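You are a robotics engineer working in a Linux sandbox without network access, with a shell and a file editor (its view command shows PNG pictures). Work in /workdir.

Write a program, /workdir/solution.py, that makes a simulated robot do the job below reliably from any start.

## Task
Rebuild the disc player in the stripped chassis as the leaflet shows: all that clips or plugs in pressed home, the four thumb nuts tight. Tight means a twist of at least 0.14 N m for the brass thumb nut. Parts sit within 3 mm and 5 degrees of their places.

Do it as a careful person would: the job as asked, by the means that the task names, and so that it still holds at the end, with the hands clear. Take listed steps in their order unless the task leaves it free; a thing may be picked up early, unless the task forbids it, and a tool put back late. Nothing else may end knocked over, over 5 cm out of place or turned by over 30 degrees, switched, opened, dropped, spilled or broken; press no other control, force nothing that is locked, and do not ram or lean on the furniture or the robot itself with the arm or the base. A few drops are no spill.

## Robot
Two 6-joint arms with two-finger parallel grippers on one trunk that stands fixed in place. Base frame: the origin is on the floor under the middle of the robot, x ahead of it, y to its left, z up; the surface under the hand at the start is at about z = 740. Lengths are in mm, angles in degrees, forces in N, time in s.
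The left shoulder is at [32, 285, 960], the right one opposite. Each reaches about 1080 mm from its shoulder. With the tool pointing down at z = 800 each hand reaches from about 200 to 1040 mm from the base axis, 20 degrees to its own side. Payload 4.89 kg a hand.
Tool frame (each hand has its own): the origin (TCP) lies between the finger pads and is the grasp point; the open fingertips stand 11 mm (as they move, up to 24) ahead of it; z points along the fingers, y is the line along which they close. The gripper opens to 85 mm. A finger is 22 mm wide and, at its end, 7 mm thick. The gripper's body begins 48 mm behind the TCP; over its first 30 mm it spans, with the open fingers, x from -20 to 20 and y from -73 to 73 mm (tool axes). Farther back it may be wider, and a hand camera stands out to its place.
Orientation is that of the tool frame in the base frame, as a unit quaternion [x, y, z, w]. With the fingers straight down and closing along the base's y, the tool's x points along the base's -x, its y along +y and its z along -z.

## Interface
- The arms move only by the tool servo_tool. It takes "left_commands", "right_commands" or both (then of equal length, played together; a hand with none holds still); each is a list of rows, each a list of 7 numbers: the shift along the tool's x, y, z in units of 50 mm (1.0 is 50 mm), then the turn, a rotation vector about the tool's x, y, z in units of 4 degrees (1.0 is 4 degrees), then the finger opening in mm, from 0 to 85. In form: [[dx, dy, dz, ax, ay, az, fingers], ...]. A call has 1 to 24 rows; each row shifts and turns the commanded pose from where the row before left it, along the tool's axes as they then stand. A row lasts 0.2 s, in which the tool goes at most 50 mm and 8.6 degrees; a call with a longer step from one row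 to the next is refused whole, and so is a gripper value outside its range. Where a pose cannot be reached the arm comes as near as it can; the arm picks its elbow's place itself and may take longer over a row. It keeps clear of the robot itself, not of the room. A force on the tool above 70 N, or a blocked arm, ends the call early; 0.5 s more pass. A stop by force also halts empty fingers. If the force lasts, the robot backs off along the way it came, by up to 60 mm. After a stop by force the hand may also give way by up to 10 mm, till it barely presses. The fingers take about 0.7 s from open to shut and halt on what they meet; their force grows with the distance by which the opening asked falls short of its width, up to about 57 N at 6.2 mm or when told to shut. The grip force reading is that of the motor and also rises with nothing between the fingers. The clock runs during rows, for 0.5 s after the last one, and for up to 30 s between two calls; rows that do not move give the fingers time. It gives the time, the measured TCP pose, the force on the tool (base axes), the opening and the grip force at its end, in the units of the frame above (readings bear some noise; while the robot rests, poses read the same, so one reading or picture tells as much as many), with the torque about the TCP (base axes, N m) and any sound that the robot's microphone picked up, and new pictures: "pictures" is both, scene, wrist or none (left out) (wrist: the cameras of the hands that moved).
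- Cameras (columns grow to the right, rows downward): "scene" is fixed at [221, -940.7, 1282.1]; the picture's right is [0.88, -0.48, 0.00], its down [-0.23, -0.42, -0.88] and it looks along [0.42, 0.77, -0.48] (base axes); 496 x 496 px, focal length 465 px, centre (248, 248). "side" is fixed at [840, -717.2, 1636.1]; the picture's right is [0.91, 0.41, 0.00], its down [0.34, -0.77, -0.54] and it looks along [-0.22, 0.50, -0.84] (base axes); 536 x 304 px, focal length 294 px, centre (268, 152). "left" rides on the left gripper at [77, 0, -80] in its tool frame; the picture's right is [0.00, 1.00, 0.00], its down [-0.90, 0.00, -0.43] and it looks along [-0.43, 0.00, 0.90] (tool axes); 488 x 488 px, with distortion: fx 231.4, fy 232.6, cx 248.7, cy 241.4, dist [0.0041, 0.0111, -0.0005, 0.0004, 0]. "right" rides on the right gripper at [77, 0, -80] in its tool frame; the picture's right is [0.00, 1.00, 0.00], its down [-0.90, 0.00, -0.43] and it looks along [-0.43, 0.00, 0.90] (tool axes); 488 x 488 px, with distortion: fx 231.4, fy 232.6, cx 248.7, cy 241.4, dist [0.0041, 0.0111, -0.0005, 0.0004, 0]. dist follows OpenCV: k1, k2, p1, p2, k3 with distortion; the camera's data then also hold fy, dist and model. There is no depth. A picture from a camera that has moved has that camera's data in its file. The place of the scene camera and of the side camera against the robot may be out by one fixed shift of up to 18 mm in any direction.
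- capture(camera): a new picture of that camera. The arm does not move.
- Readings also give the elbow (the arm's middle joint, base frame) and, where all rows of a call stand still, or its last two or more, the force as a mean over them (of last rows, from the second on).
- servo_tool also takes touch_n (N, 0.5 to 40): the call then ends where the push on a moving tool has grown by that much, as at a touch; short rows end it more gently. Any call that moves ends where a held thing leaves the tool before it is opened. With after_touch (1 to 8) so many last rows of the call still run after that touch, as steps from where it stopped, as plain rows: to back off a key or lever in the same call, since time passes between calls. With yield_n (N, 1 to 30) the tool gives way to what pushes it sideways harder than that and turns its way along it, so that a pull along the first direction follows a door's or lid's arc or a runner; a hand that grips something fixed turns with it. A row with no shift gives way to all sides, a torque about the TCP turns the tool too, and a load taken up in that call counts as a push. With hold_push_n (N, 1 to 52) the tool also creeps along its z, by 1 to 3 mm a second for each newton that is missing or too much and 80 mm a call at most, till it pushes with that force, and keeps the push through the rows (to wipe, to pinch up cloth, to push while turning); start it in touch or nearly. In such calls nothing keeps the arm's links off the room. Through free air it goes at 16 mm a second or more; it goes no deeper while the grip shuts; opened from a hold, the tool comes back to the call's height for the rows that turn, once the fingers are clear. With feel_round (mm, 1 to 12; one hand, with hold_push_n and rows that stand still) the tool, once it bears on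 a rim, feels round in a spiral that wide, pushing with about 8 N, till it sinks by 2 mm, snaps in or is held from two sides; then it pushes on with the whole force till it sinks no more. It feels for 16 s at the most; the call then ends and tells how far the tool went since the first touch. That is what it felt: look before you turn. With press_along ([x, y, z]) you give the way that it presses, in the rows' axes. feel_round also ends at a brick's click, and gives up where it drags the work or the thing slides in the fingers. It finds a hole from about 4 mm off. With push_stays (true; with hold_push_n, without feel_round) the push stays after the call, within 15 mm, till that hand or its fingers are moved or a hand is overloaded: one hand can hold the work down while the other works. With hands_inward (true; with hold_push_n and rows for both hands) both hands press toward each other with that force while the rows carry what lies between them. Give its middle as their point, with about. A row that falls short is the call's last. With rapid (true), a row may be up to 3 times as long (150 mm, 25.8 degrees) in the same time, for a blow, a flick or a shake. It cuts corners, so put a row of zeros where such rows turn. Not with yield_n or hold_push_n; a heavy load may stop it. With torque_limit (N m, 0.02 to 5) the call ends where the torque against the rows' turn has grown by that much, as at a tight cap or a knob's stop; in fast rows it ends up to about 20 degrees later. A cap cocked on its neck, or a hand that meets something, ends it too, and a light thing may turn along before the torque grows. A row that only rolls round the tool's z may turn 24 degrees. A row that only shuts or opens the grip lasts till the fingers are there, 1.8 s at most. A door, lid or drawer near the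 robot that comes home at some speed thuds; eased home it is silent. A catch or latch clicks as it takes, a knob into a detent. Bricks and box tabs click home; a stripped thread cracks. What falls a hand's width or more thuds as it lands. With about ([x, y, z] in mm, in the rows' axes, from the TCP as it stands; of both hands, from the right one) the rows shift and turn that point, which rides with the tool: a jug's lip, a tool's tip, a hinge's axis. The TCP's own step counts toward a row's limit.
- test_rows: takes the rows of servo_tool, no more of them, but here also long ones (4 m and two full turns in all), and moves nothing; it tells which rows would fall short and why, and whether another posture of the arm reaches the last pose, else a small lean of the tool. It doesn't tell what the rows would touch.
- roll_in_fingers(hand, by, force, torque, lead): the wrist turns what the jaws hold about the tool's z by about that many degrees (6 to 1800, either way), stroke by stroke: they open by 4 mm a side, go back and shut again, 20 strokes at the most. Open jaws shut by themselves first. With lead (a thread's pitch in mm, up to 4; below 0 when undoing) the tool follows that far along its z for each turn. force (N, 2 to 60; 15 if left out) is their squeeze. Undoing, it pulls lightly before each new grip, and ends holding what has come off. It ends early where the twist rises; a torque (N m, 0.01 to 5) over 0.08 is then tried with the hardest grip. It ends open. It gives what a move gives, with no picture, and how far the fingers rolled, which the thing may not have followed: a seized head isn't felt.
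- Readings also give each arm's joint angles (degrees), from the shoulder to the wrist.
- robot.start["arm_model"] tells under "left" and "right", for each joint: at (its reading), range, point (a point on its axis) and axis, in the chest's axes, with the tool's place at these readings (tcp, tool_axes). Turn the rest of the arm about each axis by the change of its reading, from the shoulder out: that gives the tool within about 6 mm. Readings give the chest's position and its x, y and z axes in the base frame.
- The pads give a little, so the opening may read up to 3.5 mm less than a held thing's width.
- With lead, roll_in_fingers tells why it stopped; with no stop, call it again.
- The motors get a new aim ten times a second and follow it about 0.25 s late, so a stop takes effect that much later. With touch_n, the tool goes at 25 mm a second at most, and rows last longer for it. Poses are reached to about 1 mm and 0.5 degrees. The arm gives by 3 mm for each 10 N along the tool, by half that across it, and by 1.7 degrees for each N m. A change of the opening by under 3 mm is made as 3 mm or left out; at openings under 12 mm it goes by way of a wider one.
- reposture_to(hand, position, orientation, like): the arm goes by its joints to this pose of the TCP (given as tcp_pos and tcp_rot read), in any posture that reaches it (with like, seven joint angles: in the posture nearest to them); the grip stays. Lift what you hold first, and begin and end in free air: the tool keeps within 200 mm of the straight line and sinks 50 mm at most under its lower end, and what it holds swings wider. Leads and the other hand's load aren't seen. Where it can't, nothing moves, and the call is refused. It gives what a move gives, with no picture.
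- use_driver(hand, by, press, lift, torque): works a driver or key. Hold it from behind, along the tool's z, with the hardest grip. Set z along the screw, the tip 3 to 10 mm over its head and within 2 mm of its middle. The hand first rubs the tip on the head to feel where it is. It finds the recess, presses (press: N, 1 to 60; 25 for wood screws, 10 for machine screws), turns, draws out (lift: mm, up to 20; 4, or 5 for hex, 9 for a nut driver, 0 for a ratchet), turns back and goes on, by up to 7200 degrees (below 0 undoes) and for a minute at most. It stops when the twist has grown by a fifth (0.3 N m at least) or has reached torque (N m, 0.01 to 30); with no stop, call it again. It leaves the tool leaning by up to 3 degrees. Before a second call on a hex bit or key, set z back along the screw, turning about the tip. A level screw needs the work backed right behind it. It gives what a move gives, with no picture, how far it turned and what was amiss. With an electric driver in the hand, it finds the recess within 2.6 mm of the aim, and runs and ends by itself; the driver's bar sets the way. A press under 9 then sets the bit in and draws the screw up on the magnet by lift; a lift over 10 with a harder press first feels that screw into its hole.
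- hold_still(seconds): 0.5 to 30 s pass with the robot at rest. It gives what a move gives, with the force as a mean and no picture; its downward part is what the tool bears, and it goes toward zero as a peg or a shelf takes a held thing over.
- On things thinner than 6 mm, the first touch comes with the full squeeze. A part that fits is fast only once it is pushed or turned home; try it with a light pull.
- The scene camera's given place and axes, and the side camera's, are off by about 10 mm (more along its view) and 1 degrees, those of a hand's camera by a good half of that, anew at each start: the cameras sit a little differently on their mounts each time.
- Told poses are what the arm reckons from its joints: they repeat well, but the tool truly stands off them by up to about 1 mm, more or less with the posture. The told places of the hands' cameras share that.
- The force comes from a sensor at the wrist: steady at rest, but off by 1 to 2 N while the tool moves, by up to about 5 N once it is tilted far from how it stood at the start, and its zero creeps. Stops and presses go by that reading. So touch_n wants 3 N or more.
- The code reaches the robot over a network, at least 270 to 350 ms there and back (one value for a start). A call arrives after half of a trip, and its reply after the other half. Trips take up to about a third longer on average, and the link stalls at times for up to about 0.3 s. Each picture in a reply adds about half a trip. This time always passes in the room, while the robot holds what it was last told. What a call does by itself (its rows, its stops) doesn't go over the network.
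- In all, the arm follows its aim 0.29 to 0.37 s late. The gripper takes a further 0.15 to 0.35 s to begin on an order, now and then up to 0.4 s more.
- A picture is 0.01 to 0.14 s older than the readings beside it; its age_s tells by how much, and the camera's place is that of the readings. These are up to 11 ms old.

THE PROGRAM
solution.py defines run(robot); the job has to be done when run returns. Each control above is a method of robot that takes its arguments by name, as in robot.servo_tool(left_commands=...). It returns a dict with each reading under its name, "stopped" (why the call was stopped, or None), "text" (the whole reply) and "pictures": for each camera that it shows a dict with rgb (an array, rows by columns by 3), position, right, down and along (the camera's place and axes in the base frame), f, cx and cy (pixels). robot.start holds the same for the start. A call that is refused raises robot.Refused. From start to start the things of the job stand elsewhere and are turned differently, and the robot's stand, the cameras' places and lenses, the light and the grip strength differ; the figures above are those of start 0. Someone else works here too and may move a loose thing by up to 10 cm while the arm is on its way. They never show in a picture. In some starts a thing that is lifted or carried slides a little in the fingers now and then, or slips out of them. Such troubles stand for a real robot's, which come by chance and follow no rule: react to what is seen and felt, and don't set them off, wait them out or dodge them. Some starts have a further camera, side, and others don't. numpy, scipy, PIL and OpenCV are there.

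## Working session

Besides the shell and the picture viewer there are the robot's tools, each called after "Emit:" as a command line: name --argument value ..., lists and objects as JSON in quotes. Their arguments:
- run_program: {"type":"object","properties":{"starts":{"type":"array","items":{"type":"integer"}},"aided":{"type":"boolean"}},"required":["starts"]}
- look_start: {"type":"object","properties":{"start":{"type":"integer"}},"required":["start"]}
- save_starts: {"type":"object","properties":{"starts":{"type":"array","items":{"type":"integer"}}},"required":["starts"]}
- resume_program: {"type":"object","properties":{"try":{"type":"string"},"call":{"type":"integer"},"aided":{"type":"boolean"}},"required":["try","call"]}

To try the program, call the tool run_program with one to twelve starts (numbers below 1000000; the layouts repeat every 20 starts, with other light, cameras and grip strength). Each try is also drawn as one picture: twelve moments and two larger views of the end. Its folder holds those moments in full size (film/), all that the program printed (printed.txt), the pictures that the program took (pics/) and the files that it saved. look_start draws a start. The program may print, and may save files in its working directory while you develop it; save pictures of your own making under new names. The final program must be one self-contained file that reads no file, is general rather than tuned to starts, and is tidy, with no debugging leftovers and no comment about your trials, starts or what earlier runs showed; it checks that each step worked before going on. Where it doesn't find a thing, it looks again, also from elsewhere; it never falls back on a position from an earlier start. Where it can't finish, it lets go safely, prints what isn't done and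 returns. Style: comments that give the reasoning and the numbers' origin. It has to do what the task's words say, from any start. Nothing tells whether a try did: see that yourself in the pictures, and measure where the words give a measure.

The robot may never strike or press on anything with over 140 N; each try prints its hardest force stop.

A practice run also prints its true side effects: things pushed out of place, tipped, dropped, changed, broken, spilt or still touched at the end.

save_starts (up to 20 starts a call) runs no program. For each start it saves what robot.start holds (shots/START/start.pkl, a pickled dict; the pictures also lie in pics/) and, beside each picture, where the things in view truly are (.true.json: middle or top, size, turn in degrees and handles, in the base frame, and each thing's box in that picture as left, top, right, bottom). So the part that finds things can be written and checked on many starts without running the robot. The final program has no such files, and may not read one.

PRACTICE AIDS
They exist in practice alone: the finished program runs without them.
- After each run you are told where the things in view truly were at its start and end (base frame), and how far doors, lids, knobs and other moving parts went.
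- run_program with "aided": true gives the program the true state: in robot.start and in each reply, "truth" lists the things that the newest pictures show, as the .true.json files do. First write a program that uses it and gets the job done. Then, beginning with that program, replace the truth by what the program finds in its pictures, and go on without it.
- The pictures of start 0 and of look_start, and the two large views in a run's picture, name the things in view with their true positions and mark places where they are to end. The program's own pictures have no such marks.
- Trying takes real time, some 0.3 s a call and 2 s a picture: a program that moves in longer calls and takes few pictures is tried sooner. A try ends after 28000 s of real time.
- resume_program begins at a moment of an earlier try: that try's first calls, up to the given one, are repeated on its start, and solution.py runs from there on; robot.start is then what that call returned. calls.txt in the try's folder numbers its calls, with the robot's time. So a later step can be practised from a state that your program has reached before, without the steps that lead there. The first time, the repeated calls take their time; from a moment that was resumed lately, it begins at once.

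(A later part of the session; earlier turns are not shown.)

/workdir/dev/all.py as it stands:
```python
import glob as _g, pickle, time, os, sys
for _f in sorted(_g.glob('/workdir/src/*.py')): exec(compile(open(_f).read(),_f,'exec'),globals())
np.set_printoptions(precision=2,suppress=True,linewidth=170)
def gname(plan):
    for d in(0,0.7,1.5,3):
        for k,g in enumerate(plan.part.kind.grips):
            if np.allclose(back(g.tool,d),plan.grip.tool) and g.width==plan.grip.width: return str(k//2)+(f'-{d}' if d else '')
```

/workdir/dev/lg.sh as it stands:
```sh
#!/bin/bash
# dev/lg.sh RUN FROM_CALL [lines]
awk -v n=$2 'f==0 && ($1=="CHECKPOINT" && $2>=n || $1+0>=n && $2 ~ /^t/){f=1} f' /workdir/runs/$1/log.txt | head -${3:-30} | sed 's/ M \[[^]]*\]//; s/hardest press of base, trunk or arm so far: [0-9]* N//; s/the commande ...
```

Emit:
run_program --starts '[48,49,50,51,52,53,54,55,56,57,58,59]' --aided true

```text
start 48: the program ran to its end; ended at 1776 s after 481 calls; force stops 0; side effects: none; picture: runs/028_start48/film.png
truly, at the start (base frame, mm): stripped player chassis middle [627.0, 25.0, 777.0], turned -90.0 degrees; mains switch block middle [672.0, 474.0, 760.0], turned -103.0 degrees; blue rubber damper middle [455.0, 313.0, 746.0], turned -128.0 degrees; blue rubber damper middle [560.0, 464.0, 754.0], turned 103.0 degrees; blue rubber damper middle [809.0, 442.0, 754.0], turned -58.0 degrees; blue rubber damper middle [797.0, 363.0, 754.0], turned -121.0 degrees; black disc drive middle [597.0, 310.0, 764.0], turned -90.0 degrees; blue display board middle [745.0, -383.0, 753.0], turned 82.0 degrees; black front panel middle [784.0, 65.0, 771.0], turned -90.0 degrees; brown mains board middle [734.0, 315.0, 762.0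], turned 0.0 degrees; green decoder board middle [600.0, -237.0, 762.0], turned -90.0 degrees; white ceramic fuse middle [844.0, 388.0, 743.0], turned -100.0 degrees; finned cooler middle [714.0, -213.0, 758.0], turned -90.0 degrees; tuner module middle [728.0, -309.0, 754.0], turned 151.0 degrees; brass thumb nut middle [561.0, -326.0, 754.0], turned 167.0 degrees; brass thumb nut middle [658.0, -425.0, 749.0], turned 179.0 degrees
truly, at the end (base frame, mm): stripped player chassis middle [625.0, 24.0, 777.0], turned -89.0 degrees; mains switch block middle [716.0, 163.0, 791.0], turned -89.0 degrees; blue rubber damper middle [689.0, 89.0, 769.0], turned -126.0 degrees; blue rubber damper middle [576.0, 86.0, 769.0], turned 60.0 degrees; blue rubber damper middle [690.0, -23.0, 769.0], turned -70.0 degrees; black disc drive middle [633.0, 31.0, 791.0], turned -89.0 degrees; blue display board middle [553.0, -94.0, 781.0], turned -89.0 degrees; black front panel middle [534.0, 22.0, 786.0], turned -89.0 degrees; brown mains board middle [631.0, 162.0, 785.0], turned -90.0 degrees; green decoder board middle [642.0, -104.0, 785.0], turned -89.0 degrees; white ceramic fuse middle [591.0, 161.0, 782.0], turned -90.0 degrees; finned cooler middle [601.0, -103.0, 786.0], turned -89.0 degrees; tuner module middle [650.0, -135.0, 790.0], turned -89.0 degrees; brass thumb nut middle [688.0, 89.0, 788.0], turned -177.0 degrees; brass thumb nut middle [578.0, -25.0, 788.0], turned -43.0 degrees; brass thumb nut middle [690.0, -23.0, 788.0], turned 93.0 degrees
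left 0 []

start 49: the program ran to its end; ended at 591 s after 211 calls; force stops 0; side effects: none; picture: runs/028_start49/film.png
truly, at the start (base frame, mm): stripped player chassis middle [727.0, 25.0, 777.0], turned -90.0 degrees; mains switch block middle [819.0, 434.0, 762.0], turned 180.0 degrees; blue rubber damper middle [680.0, 475.0, 746.0], turned -93.0 degrees; blue rubber damper middle [624.0, 422.0, 754.0], turned 37.0 degrees; blue rubber damper middle [924.0, 273.0, 754.0], turned -148.0 degrees; blue rubber damper middle [911.0, 476.0, 747.0], turned 1.0 degrees; black disc drive middle [697.0, 310.0, 764.0], turned -90.0 degrees; blue display board middle [936.0, -358.0, 752.0], turned 135.0 degrees; black front panel middle [884.0, 65.0, 771.0], turned -90.0 degrees; brown mains board middle [834.0, 315.0, 762.0], turned 0.0 degrees; green decoder board middle [700.0, -237.0, 762.0], turned -90.0 degrees; white ceramic fuse middle [921.0, 327.0, 751.0], turned -81.0 degrees; finned cooler middle [814.0, -213.0, 758.0], turned -90.0 degrees; tuner module middle [816.0, -287.0, 766.0], turned -90.0 degrees; brass thumb nut middle [730.0, -357.0, 754.0], turned 60.0 degrees; brass thumb nut middle [791.0, -378.0, 754.0], turned -153.0 degrees
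truly, at the end (base frame, mm): stripped player chassis middle [727.0, 25.0, 777.0], turned -90.0 degrees; mains switch block middle [820.0, 163.0, 791.0], turned -90.0 degrees; blue rubber damper middle [680.0, 475.0, 746.0], turned -93.0 degrees; blue rubber damper middle [624.0, 422.0, 754.0], turned 37.0 degrees; blue rubber damper middle [911.0, 476.0, 747.0], turned 1.0 degrees; black disc drive middle [697.0, 310.0, 764.0], turned -90.0 degrees; blue display board middle [936.0, -358.0, 752.0], turned 135.0 degrees; black front panel middle [884.0, 65.0, 771.0], turned -90.0 degrees; brown mains board middle [735.0, 163.0, 785.0], turned -90.0 degrees; green decoder board middle [742.0, -103.0, 785.0], turned -90.0 degrees; white ceramic fuse middle [706.0, 168.0, 776.0], turned -170.0 degrees; finned cooler middle [814.0, -213.0, 758.0], turned -90.0 degrees; tuner module middle [817.0, -287.0, 766.0], turned -90.0 degrees; brass thumb nut middle [730.0, -357.0, 754.0], turned 60.0 degrees; brass thumb nut middle [791.0, -378.0, 754.0], turned -152.0 degrees; brass thumb nut middle [790.0, -330.0, 754.0], turned 66.0 degrees
left 15 ['fuse']

start 50: the program ran to its end; ended at 1988 s after 562 calls; force stops 0; side effects: none; picture: runs/028_start50/film.png
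truly, at the start (base frame, mm): stripped player chassis middle [727.0, -75.0, 777.0], turned -90.0 degrees; mains switch block middle [840.0, 347.0, 762.0], turned 78.0 degrees; blue rubber damper middle [604.0, 134.0, 746.0], turned -65.0 degrees; blue rubber damper middle [502.0, 119.0, 746.0], turned -77.0 degrees; blue rubber damper middle [913.0, 161.0, 754.0], turned -34.0 degrees; black disc drive middle [697.0, 210.0, 764.0], turned -90.0 degrees; blue display board middle [874.0, -296.0, 753.0], turned -84.0 degrees; black front panel middle [884.0, -35.0, 771.0], turned -90.0 degrees; brown mains board middle [834.0, 215.0, 762.0], turned 0.0 degrees; green decoder board middle [700.0, -337.0, 762.0], turned -90.0 degrees; white ceramic fuse middle [897.0, 290.0, 751.0], turned -2.0 degrees; finned cooler middle [814.0, -313.0, 758.0], turned -90.0 degrees; tuner module middle [759.0, -405.0, 754.0], turned 165.0 degrees; brass thumb nut middle [786.0, -442.0, 754.0], turned 105.0 degrees; brass thumb nut middle [604.0, -506.0, 748.0], turned -124.0 degrees; brass thumb nut middle [820.0, -438.0, 754.0], turned -174.0 degrees
truly, at the end (base frame, mm): stripped player chassis middle [723.0, -74.0, 777.0], turned -89.0 degrees; mains switch block middle [814.0, 65.0, 791.0], turned -89.0 degrees; blue rubber damper middle [674.0, -11.0, 769.0], turned -96.0 degrees; blue rubber damper middle [676.0, -123.0, 769.0], turned 158.0 degrees; black disc drive middle [731.0, -66.0, 791.0], turned -89.0 degrees; blue display board middle [657.0, -360.0, 753.0], turned 0.0 degrees; black front panel middle [884.0, -35.0, 771.0], turned -90.0 degrees; brown mains board middle [729.0, 64.0, 785.0], turned -89.0 degrees; green decoder board middle [740.0, -202.0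, 785.0], turned -89.0 degrees; white ceramic fuse middle [689.0, 63.0, 782.0], turned -89.0 degrees; finned cooler middle [699.0, -201.0, 786.0], turned -89.0 degrees; tuner module middle [748.0, -233.0, 790.0], turned -89.0 degrees; brass thumb nut middle [786.0, -9.0, 788.0], turned 144.0 degrees; brass thumb nut middle [676.0, -123.0, 788.0], turned -153.0 degrees; brass thumb nut middle [788.0, -121.0, 788.0], turned -176.0 degrees; brass thumb nut middle [674.0, -11.0, 788.0], turned -45.0 degrees
left 2 ['display']

start 51: the program ran to its end; ended at 1791 s after 439 calls; force stops 0; side effects: none; picture: runs/028_start51/film.png
truly, at the start (base frame, mm): stripped player chassis middle [677.0, 75.0, 777.0], turned -90.0 degrees; mains switch block middle [802.0, 466.0, 762.0], turned -142.0 degrees; blue rubber damper middle [622.0, 473.0, 754.0], turned -70.0 degrees; blue rubber damper middle [629.0, 508.0, 754.0], turned -104.0 degrees; blue rubber damper middle [694.0, 524.0, 749.0], turned 161.0 degrees; blue rubber damper middle [802.0, 527.0, 747.0], turned -1.0 degrees; black disc drive middle [605.0, 363.0, 764.0], turned 104.0 degrees; blue display board middle [889.0, -353.0, 752.0], turned 50.0 degrees; black front panel middle [834.0, 115.0, 771.0], turned -90.0 degrees; brown mains board middle [784.0, 365.0, 762.0], turned 0.0 degrees; green decoder board middle [650.0, -187.0, 762.0], turned -90.0 degrees; white ceramic fuse middle [876.0, 475.0, 751.0], turned 44.0 degrees; finned cooler middle [717.0, -281.0, 758.0], turned -6.0 degrees; tuner module middle [766.0, -237.0, 766.0], turned -90.0 degrees; brass thumb nut middle [629.0, -266.0, 754.0], turned -15.0 degrees; brass thumb nut middle [568.0, -326.0, 754.0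], turned -150.0 degrees
truly, at the end (base frame, mm): stripped player chassis middle [674.0, 76.0, 777.0], turned -90.0 degrees; mains switch block middle [766.0, 213.0, 791.0], turned -90.0 degrees; blue rubber damper middle [739.0, 27.0, 769.0], turned -84.0 degrees; blue rubber damper middle [626.0, 27.0, 769.0], turned -81.0 degrees; black disc drive middle [682.0, 84.0, 791.0], turned -90.0 degrees; blue display board middle [600.0, -41.0, 781.0], turned -90.0 degrees; black front panel middle [583.0, 75.0, 786.0], turned -90.0 degrees; brown mains board middle [682.0, 214.0, 785.0], turned -90.0 degrees; green decoder board middle [690.0, -52.0, 785.0], turned -90.0 degrees; white ceramic fuse middle [642.0, 214.0, 782.0], turned 90.0 degrees; finned cooler middle [649.0, -51.0, 786.0], turned -90.0 degrees; tuner module middle [697.0, -83.0, 790.0], turned -90.0 degrees; brass thumb nut middle [738.0, 140.0, 788.0], turned -1.0 degrees; brass thumb nut middle [626.0, 27.0, 788.0], turned 170.0 degrees; brass thumb nut middle [626.0, 139.0, 788.0], turned -161.0 degrees; brass thumb nut middle [738.0, 28.0, 788.0], turned -32.0 degrees
left 0 []

start 52: the program ran to its end; ended at 2710 s after 714 calls; force stops 0; side effects: none; picture: runs/028_start52/film.png
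truly, at the start (base frame, mm): stripped player chassis middle [577.0, 25.0, 777.0], turned -90.0 degrees; mains switch block middle [776.0, 392.0, 762.0], turned -93.0 degrees; blue rubber damper middle [372.0, 262.0, 746.0], turned 10.0 degrees; blue rubber damper middle [426.0, 309.0, 746.0], turned -38.0 degrees; blue rubber damper middle [639.0, 475.0, 746.0], turned -11.0 degrees; blue rubber damper middle [690.0, 420.0, 754.0], turned 8.0 degrees; black disc drive middle [547.0, 310.0, 764.0], turned -90.0 degrees; blue display board middle [790.0, -377.0, 752.0], turned -116.0 degrees; black front panel middle [734.0, 65.0, 771.0], turned -90.0 degrees; brown mains board middle [684.0, 315.0, 762.0], turned 0.0 degrees; green decoder board middle [519.0, -221.0, 762.0], turned 90.0 degrees; white ceramic fuse middle [757.0, 315.0, 759.0], turned -90.0 degrees; finned cooler middle [491.0, -304.0, 758.0], turned 25.0 degrees; tuner module middle [659.0, -322.0, 754.0], turned -4.0 degrees; brass thumb nut middle [611.0, -196.0, 754.0], turned -95.0 degrees; brass thumb nut middle [424.0, -397.0, 746.0], turned 117.0 degrees
truly, at the end (base frame, mm): stripped player chassis middle [568.0, 28.0, 777.0], turned -93.0 degrees; mains switch block middle [667.0, 161.0, 791.0], turned -93.0 degrees; blue rubber damper middle [630.0, -23.0, 769.0], turned 8.0 degrees; blue rubber damper middle [517.0, -18.0, 769.0], turned -137.0 degrees; blue rubber damper middle [635.0, 89.0, 769.0], turned -11.0 degrees; black disc drive middle [577.0, 36.0, 791.0], turned -93.0 degrees; blue display board middle [488.0, -84.0, 781.0], turned -93.0 degrees; black front panel middle [716.0, 64.0, 763.0], turned -90.0 degrees; brown mains board middle [583.0, 166.0, 785.0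], turned -93.0 degrees; green decoder board middle [577.0, -100.0, 785.0], turned -93.0 degrees; finned cooler middle [536.0, -96.0, 786.0], turned 88.0 degrees; tuner module middle [583.0, -132.0, 790.0], turned -93.0 degrees; brass thumb nut middle [518.0, -17.0, 788.0], turned 152.0 degrees; brass thumb nut middle [523.0, 95.0, 788.0], turned 178.0 degrees; brass thumb nut middle [635.0, 89.0, 788.0], turned -9.0 degrees; brass thumb nut middle [629.0, -23.0, 788.0], turned -115.0 degrees
left 1 ['front panel']

start 53: the program ran to its end; ended at 1787 s after 433 calls; force stops 0; side effects: none; picture: runs/028_start53/film.png
truly, at the start (base frame, mm): stripped player chassis middle [727.0, 25.0, 777.0], turned -90.0 degrees; mains switch block middle [836.0, 441.0, 762.0], turned 167.0 degrees; blue rubber damper middle [602.0, 276.0, 746.0], turned -172.0 degrees; blue rubber damper middle [580.0, 386.0, 746.0], turned -150.0 degrees; blue rubber damper middle [914.0, 384.0, 754.0], turned -75.0 degrees; blue rubber damper middle [892.0, 461.0, 754.0], turned 126.0 degrees; black disc drive middle [697.0, 310.0, 764.0], turned -90.0 degrees; blue display board middle [910.0, -420.0, 752.0], turned 86.0 degrees; black front panel middle [884.0, 65.0, 771.0], turned -90.0 degrees; brown mains board middle [834.0, 315.0, 762.0], turned 0.0 degrees; green decoder board middle [700.0, -237.0, 762.0], turned -90.0 degrees; white ceramic fuse middle [768.0, 458.0, 751.0], turned 127.0 degrees; finned cooler middle [825.0, -204.0, 758.0], turned 116.0 degrees; tuner module middle [816.0, -287.0, 766.0], turned -90.0 degrees; brass thumb nut middle [653.0, -308.0, 754.0], turned -18.0 degrees; brass thumb nut middle [562.0, -415.0, 746.0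], turned 31.0 degrees
truly, at the end (base frame, mm): stripped player chassis middle [726.0, 25.0, 777.0], turned -90.0 degrees; mains switch block middle [818.0, 163.0, 791.0], turned -90.0 degrees; blue rubber damper middle [678.0, -23.0, 769.0], turned -141.0 degrees; blue rubber damper middle [790.0, -23.0, 769.0], turned -163.0 degrees; blue rubber damper middle [677.0, 89.0, 769.0], turned -97.0 degrees; blue rubber damper middle [789.0, 89.0, 769.0], turned 113.0 degrees; black disc drive middle [734.0, 33.0, 791.0], turned -90.0 degrees; blue display board middle [652.0, -91.0, 781.0], turned -90.0 degrees; black front panel middle [635.0, 25.0, 786.0], turned 90.0 degrees; brown mains board middle [733.0, 163.0, 785.0], turned -90.0 degrees; green decoder board middle [741.0, -103.0, 785.0], turned -90.0 degrees; white ceramic fuse middle [693.0, 163.0, 782.0], turned 90.0 degrees; finned cooler middle [700.0, -101.0, 786.0], turned 91.0 degrees; tuner module middle [749.0, -134.0, 790.0], turned -90.0 degrees; brass thumb nut middle [790.0, -23.0, 788.0], turned -1.0 degrees; brass thumb nut middle [678.0, -23.0, 788.0], turned 80.0 degrees
left 0 []

start 54: the program ran to its end; ended at 1652 s after 407 calls; force stops 0; side effects: none; picture: runs/028_start54/film.png
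truly, at the start (base frame, mm): stripped player chassis middle [627.0, 75.0, 777.0], turned -90.0 degrees; mains switch block middle [690.0, 528.0, 759.0], turned 42.0 degrees; blue rubber damper middle [350.0, 252.0, 746.0], turned -22.0 degrees; blue rubber damper middle [550.0, 502.0, 754.0], turned -13.0 degrees; blue rubber damper middle [691.0, 396.0, 754.0], turned -155.0 degrees; blue rubber damper middle [805.0, 315.0, 754.0], turned 92.0 degrees; black disc drive middle [551.0, 360.0, 764.0], turned 7.0 degrees; blue display board middle [754.0, -327.0, 753.0], turned -119.0 degrees; black front panel middle [784.0, 115.0, 771.0], turned -90.0 degrees; brown mains board middle [819.0, 473.0, 762.0], turned 77.0 degrees; green decoder board middle [600.0, -187.0, 762.0], turned -90.0 degrees; white ceramic fuse middle [643.0, 420.0, 751.0], turned 87.0 degrees; finned cooler middle [747.0, -163.0, 758.0], turned 7.0 degrees; tuner module middle [619.0, -258.0, 754.0], turned -23.0 degrees; brass thumb nut middle [532.0, -271.0, 754.0], turned -104.0 degrees; brass thumb nut middle [540.0, -321.0, 754.0], turned 12.0 degrees
truly, at the end (base frame, mm): stripped player chassis middle [627.0, 75.0, 777.0], turned -90.0 degrees; mains switch block middle [719.0, 214.0, 791.0], turned -90.0 degrees; blue rubber damper middle [691.0, 28.0, 769.0], turned -41.0 degrees; black disc drive middle [634.0, 83.0, 791.0], turned -90.0 degrees; blue display board middle [552.0, -41.0, 781.0], turned -90.0 degrees; black front panel middle [536.0, 75.0, 786.0], turned 90.0 degrees; brown mains board middle [634.0, 213.0, 785.0], turned -90.0 degrees; green decoder board middle [642.0, -53.0, 785.0], turned -90.0 degrees; white ceramic fuse middle [594.0, 213.0, 782.0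], turned 90.0 degrees; finned cooler middle [601.0, -51.0, 786.0], turned -90.0 degrees; tuner module middle [650.0, -84.0, 790.0], turned -90.0 degrees; brass thumb nut middle [691.0, 139.0, 788.0], turned -89.0 degrees; brass thumb nut middle [579.0, 139.0, 788.0], turned 25.0 degrees; brass thumb nut middle [691.0, 27.0, 788.0], turned 32.0 degrees; brass thumb nut middle [579.0, 27.0, 788.0], turned 149.0 degrees; grey clamp bridge middle [634.0, 83.0, 806.0], turned 90.0 degrees
left 0 []

start 55: the program ran to its end; ended at 1649 s after 420 calls; force stops 0; side effects: none; picture: runs/028_start55/film.png
truly, at the start (base frame, mm): stripped player chassis middle [577.0, 25.0, 777.0], turned -90.0 degrees; mains switch block middle [716.0, 417.0, 762.0], turned -90.0 degrees; blue rubber damper middle [557.0, 456.0, 754.0], turned 74.0 degrees; blue rubber damper middle [374.0, 314.0, 746.0], turned 81.0 degrees; blue rubber damper middle [626.0, 406.0, 754.0], turned 36.0 degrees; blue rubber damper middle [769.0, 427.0, 754.0], turned 140.0 degrees; black disc drive middle [547.0, 310.0, 764.0], turned -90.0 degrees; blue display board middle [726.0, -347.0, 766.0], turned -90.0 degrees; black front panel middle [734.0, 65.0, 771.0], turned -90.0 degrees; brown mains board middle [684.0, 315.0, 762.0], turned 0.0 degrees; green decoder board middle [550.0, -237.0, 762.0], turned -90.0 degrees; white ceramic fuse middle [621.0, 449.0, 751.0], turned 63.0 degrees; finned cooler middle [679.0, -365.0, 758.0], turned -54.0 degrees; tuner module middle [679.0, -268.0, 755.0], turned 82.0 degrees; brass thumb nut middle [491.0, -333.0, 754.0], turned 5.0 degrees; brass thumb nut middle [484.0, -367.0, 754.0], turned 80.0 degrees
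truly, at the end (base frame, mm): stripped player chassis middle [576.0, 25.0, 777.0], turned -90.0 degrees; mains switch block middle [668.0, 163.0, 791.0], turned -90.0 degrees; blue rubber damper middle [640.0, -23.0, 769.0], turned 62.0 degrees; black disc drive middle [585.0, 34.0, 791.0], turned -90.0 degrees; blue display board middle [502.0, -90.0, 781.0], turned -90.0 degrees; black front panel middle [485.0, 24.0, 786.0], turned 90.0 degrees; brown mains board middle [584.0, 163.0, 785.0], turned -90.0 degrees; green decoder board middle [591.0, -103.0, 785.0], turned -90.0 degrees; white ceramic fuse middle [544.0, 163.0, 782.0], turned 90.0 degrees; finned cooler middle [550.0, -101.0, 786.0], turned -90.0 degrees; tuner module middle [599.0, -134.0, 790.0], turned -90.0 degrees; brass thumb nut middle [528.0, -23.0, 788.0], turned -40.0 degrees; brass thumb nut middle [528.0, 89.0, 788.0], turned 12.0 degrees; brass thumb nut middle [640.0, -23.0, 788.0], turned 150.0 degrees; brass thumb nut middle [640.0, 89.0, 788.0], turned -154.0 degrees; grey clamp bridge middle [585.0, 34.0, 806.0], turned -90.0 degrees
left 0 []

start 56: the program ran to its end; ended at 333 s after 122 calls; force stops 0; side effects: none; picture: runs/028_start56/film.png
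truly, at the start (base frame, mm): stripped player chassis middle [677.0, 75.0, 777.0], turned -90.0 degrees; mains switch block middle [860.0, 472.0, 762.0], turned 165.0 degrees; blue rubber damper middle [491.0, 455.0, 746.0], turned -53.0 degrees; blue rubber damper middle [512.0, 346.0, 746.0], turned -90.0 degrees; blue rubber damper middle [785.0, 467.0, 754.0], turned -73.0 degrees; blue rubber damper middle [694.0, 508.0, 754.0], turned 145.0 degrees; black disc drive middle [647.0, 360.0, 764.0], turned -90.0 degrees; blue display board middle [826.0, -297.0, 766.0], turned -90.0 degrees; black front panel middle [834.0, 115.0, 771.0], turned -90.0 degrees; brown mains board middle [784.0, 365.0, 762.0], turned 0.0 degrees; green decoder board middle [650.0, -187.0, 762.0], turned -90.0 degrees; white ceramic fuse middle [896.0, 290.0, 743.0], turned -142.0 degrees; finned cooler middle [767.0, -292.0, 758.0], turned -120.0 degrees; tuner module middle [787.0, -179.0, 754.0], turned 102.0 degrees; brass thumb nut middle [706.0, -261.0, 754.0], turned 2.0 degrees; brass thumb nut middle [554.0, -319.0, 749.0], turned 160.0 degrees
truly, at the end (base frame, mm): stripped player chassis middle [677.0, 75.0, 777.0], turned -90.0 degrees; mains switch block middle [770.0, 213.0, 791.0], turned -90.0 degrees; blue rubber damper middle [491.0, 455.0, 746.0], turned -53.0 degrees; blue rubber damper middle [512.0, 346.0, 746.0], turned -90.0 degrees; blue rubber damper middle [785.0, 467.0, 754.0], turned -73.0 degrees; blue rubber damper middle [694.0, 508.0, 754.0], turned 145.0 degrees; black disc drive middle [647.0, 360.0, 764.0], turned -90.0 degrees; blue display board middle [826.0, -297.0, 766.0], turned -90.0 degrees; black front panel middle [834.0,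 115.0, 771.0], turned -90.0 degrees; brown mains board middle [685.0, 213.0, 785.0], turned -90.0 degrees; green decoder board middle [692.0, -53.0, 785.0], turned -90.0 degrees; finned cooler middle [767.0, -292.0, 758.0], turned -120.0 degrees; tuner module middle [787.0, -179.0, 754.0], turned 104.0 degrees; brass thumb nut middle [706.0, -261.0, 754.0], turned 2.0 degrees; brass thumb nut middle [554.0, -319.0, 749.0], turned 160.0 degrees; brass thumb nut middle [705.0, -309.0, 754.0], turned 118.0 degrees
left 15 ['fuse']

start 57: the program ran to its end; ended at 1709 s after 432 calls; force stops 0; side effects: none; picture: runs/028_start57/film.png
truly, at the start (base frame, mm): stripped player chassis middle [577.0, 25.0, 777.0], turned -90.0 degrees; mains switch block middle [792.0, 448.0, 759.0], turned 57.0 degrees; blue rubber damper middle [329.0, 339.0, 746.0], turned 28.0 degrees; blue rubber damper middle [565.0, 481.0, 747.0], turned 168.0 degrees; blue rubber damper middle [791.0, 328.0, 746.0], turned -11.0 degrees; blue rubber damper middle [639.0, 451.0, 754.0], turned 60.0 degrees; black disc drive middle [547.0, 310.0, 764.0], turned -90.0 degrees; blue display board middle [763.0, -354.0, 753.0], turned 13.0 degrees; black front panel middle [734.0, 65.0, 771.0], turned -90.0 degrees; brown mains board middle [684.0, 315.0, 762.0], turned 0.0 degrees; green decoder board middle [550.0, -237.0, 762.0], turned -90.0 degrees; white ceramic fuse middle [765.0, 261.0, 751.0], turned 87.0 degrees; finned cooler middle [661.0, -228.0, 758.0], turned 34.0 degrees; tuner module middle [583.0, -335.0, 754.0], turned 98.0 degrees; brass thumb nut middle [524.0, -324.0, 754.0], turned 93.0 degrees; brass thumb nut middle [608.0, -386.0, 754.0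], turned 174.0 degrees
truly, at the end (base frame, mm): stripped player chassis middle [576.0, 25.0, 777.0], turned -90.0 degrees; mains switch block middle [668.0, 163.0, 791.0], turned -90.0 degrees; blue rubber damper middle [640.0, -23.0, 769.0], turned 26.0 degrees; blue rubber damper middle [528.0, -23.0, 769.0], turned 144.0 degrees; blue rubber damper middle [528.0, 89.0, 769.0], turned -41.0 degrees; blue rubber damper middle [640.0, 89.0, 769.0], turned 45.0 degrees; black disc drive middle [585.0, 33.0, 791.0], turned -90.0 degrees; blue display board middle [502.0, -91.0, 781.0], turned -90.0 degrees; black front panel middle [484.0, 25.0, 786.0], turned -90.0 degrees; brown mains board middle [584.0, 163.0, 785.0], turned -90.0 degrees; green decoder board middle [591.0, -103.0, 785.0], turned -90.0 degrees; white ceramic fuse middle [544.0, 163.0, 782.0], turned 90.0 degrees; finned cooler middle [550.0, -101.0, 786.0], turned 89.0 degrees; tuner module middle [599.0, -134.0, 790.0], turned -90.0 degrees; brass thumb nut middle [528.0, 89.0, 788.0], turned 112.0 degrees; brass thumb nut middle [640.0, 89.0, 788.0], turned -154.0 degrees
left 0 []

start 58: the program ran to its end; ended at 2747 s after 827 calls; force stops 0; side effects: none; picture: runs/028_start58/film.png
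truly, at the start (base frame, mm): stripped player chassis middle [627.0, -25.0, 777.0], turned -90.0 degrees; mains switch block middle [846.0, 357.0, 759.0], turned -48.0 degrees; blue rubber damper middle [449.0, 173.0, 746.0], turned 16.0 degrees; blue rubber damper middle [458.0, 367.0, 746.0], turned 30.0 degrees; blue rubber damper middle [636.0, 406.0, 754.0], turned 125.0 degrees; blue rubber damper middle [693.0, 423.0, 749.0], turned 173.0 degrees; black disc drive middle [597.0, 260.0, 764.0], turned -90.0 degrees; blue display board middle [816.0, -419.0, 753.0], turned 125.0 degrees; black front panel middle [784.0, 15.0, 771.0], turned -90.0 degrees; brown mains board middle [734.0, 265.0, 762.0], turned 0.0 degrees; green decoder board middle [547.0, -277.0, 762.0], turned 83.0 degrees; white ceramic fuse middle [680.0, 401.0, 751.0], turned 177.0 degrees; finned cooler middle [708.0, -390.0, 758.0], turned -150.0 degrees; tuner module middle [642.0, -374.0, 754.0], turned -146.0 degrees; brass thumb nut middle [558.0, -402.0, 754.0], turned -127.0 degrees; brass thumb nut middle [661.0, -477.0, 749.0], turned -175.0 degrees
truly, at the end (base frame, mm): stripped player chassis middle [615.0, -26.0, 777.0], turned -93.0 degrees; mains switch block middle [715.0, 106.0, 791.0], turned -93.0 degrees; blue rubber damper middle [682.0, 34.0, 769.0], turned 24.0 degrees; blue rubber damper middle [676.0, -78.0, 769.0], turned 110.0 degrees; black disc drive middle [623.0, -19.0, 791.0], turned -93.0 degrees; blue display board middle [534.0, -138.0, 781.0], turned -93.0 degrees; black front panel middle [785.0, 14.0, 771.0], turned -90.0 degrees; brown mains board middle [630.0, 111.0, 785.0], turned -93.0 degrees; green decoder board middle [622.0, -155.0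, 785.0], turned -93.0 degrees; finned cooler middle [582.0, -151.0, 786.0], turned -93.0 degrees; tuner module middle [628.0, -186.0, 790.0], turned -93.0 degrees; brass thumb nut middle [676.0, -78.0, 788.0], turned -99.0 degrees; brass thumb nut middle [564.0, -72.0, 788.0], turned -103.0 degrees; brass thumb nut middle [682.0, 34.0, 788.0], turned -138.0 degrees; brass thumb nut middle [570.0, 40.0, 788.0], turned 179.0 degrees; grey clamp bridge middle [623.0, -19.0, 806.0], turned -93.0 degrees
left 1 ['front panel']

start 59: the program ran to its end; ended at 1713 s after 421 calls; force stops 0; side effects: none; picture: runs/028_start59/film.png
truly, at the start (base frame, mm): stripped player chassis middle [677.0, 75.0, 777.0], turned -90.0 degrees; mains switch block middle [788.0, 507.0, 762.0], turned 142.0 degrees; blue rubber damper middle [537.0, 546.0, 746.0], turned -109.0 degrees; blue rubber damper middle [512.0, 388.0, 746.0], turned 121.0 degrees; blue rubber damper middle [723.0, 491.0, 754.0], turned 116.0 degrees; blue rubber damper middle [865.0, 468.0, 754.0], turned -66.0 degrees; black disc drive middle [647.0, 360.0, 764.0], turned -90.0 degrees; blue display board middle [788.0, -319.0, 753.0], turned 32.0 degrees; black front panel middle [834.0, 115.0, 771.0], turned -90.0 degrees; brown mains board middle [784.0, 365.0, 762.0], turned 0.0 degrees; green decoder board middle [650.0, -187.0, 762.0], turned -90.0 degrees; white ceramic fuse middle [845.0, 455.0, 751.0], turned -96.0 degrees; finned cooler middle [768.0, -203.0, 758.0], turned -35.0 degrees; tuner module middle [693.0, -304.0, 754.0], turned -136.0 degrees; brass thumb nut middle [611.0, -279.0, 754.0], turned 138.0 degrees; brass thumb nut middle [554.0, -371.0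, 746.0], turned -95.0 degrees
truly, at the end (base frame, mm): stripped player chassis middle [676.0, 75.0, 777.0], turned -90.0 degrees; mains switch block middle [768.0, 213.0, 791.0], turned -90.0 degrees; blue rubber damper middle [740.0, 27.0, 769.0], turned -68.0 degrees; black disc drive middle [684.0, 83.0, 791.0], turned -90.0 degrees; blue display board middle [602.0, -41.0, 781.0], turned -90.0 degrees; black front panel middle [585.0, 74.0, 786.0], turned 90.0 degrees; brown mains board middle [684.0, 213.0, 785.0], turned -90.0 degrees; green decoder board middle [691.0, -53.0, 785.0], turned -90.0 degrees; white ceramic fuse middle [644.0, 213.0, 782.0], turned -90.0 degrees; finned cooler middle [650.0, -51.0, 786.0], turned -90.0 degrees; tuner module middle [699.0, -84.0, 790.0], turned -90.0 degrees; brass thumb nut middle [740.0, 27.0, 788.0], turned 153.0 degrees; brass thumb nut middle [628.0, 27.0, 788.0], turned -178.0 degrees; brass thumb nut middle [740.0, 139.0, 788.0], turned -68.0 degrees; brass thumb nut middle [628.0, 139.0, 788.0], turned -68.0 degrees; grey clamp bridge middle [684.0, 83.0, 806.0], turned -90.0 degrees
left 0 []
```

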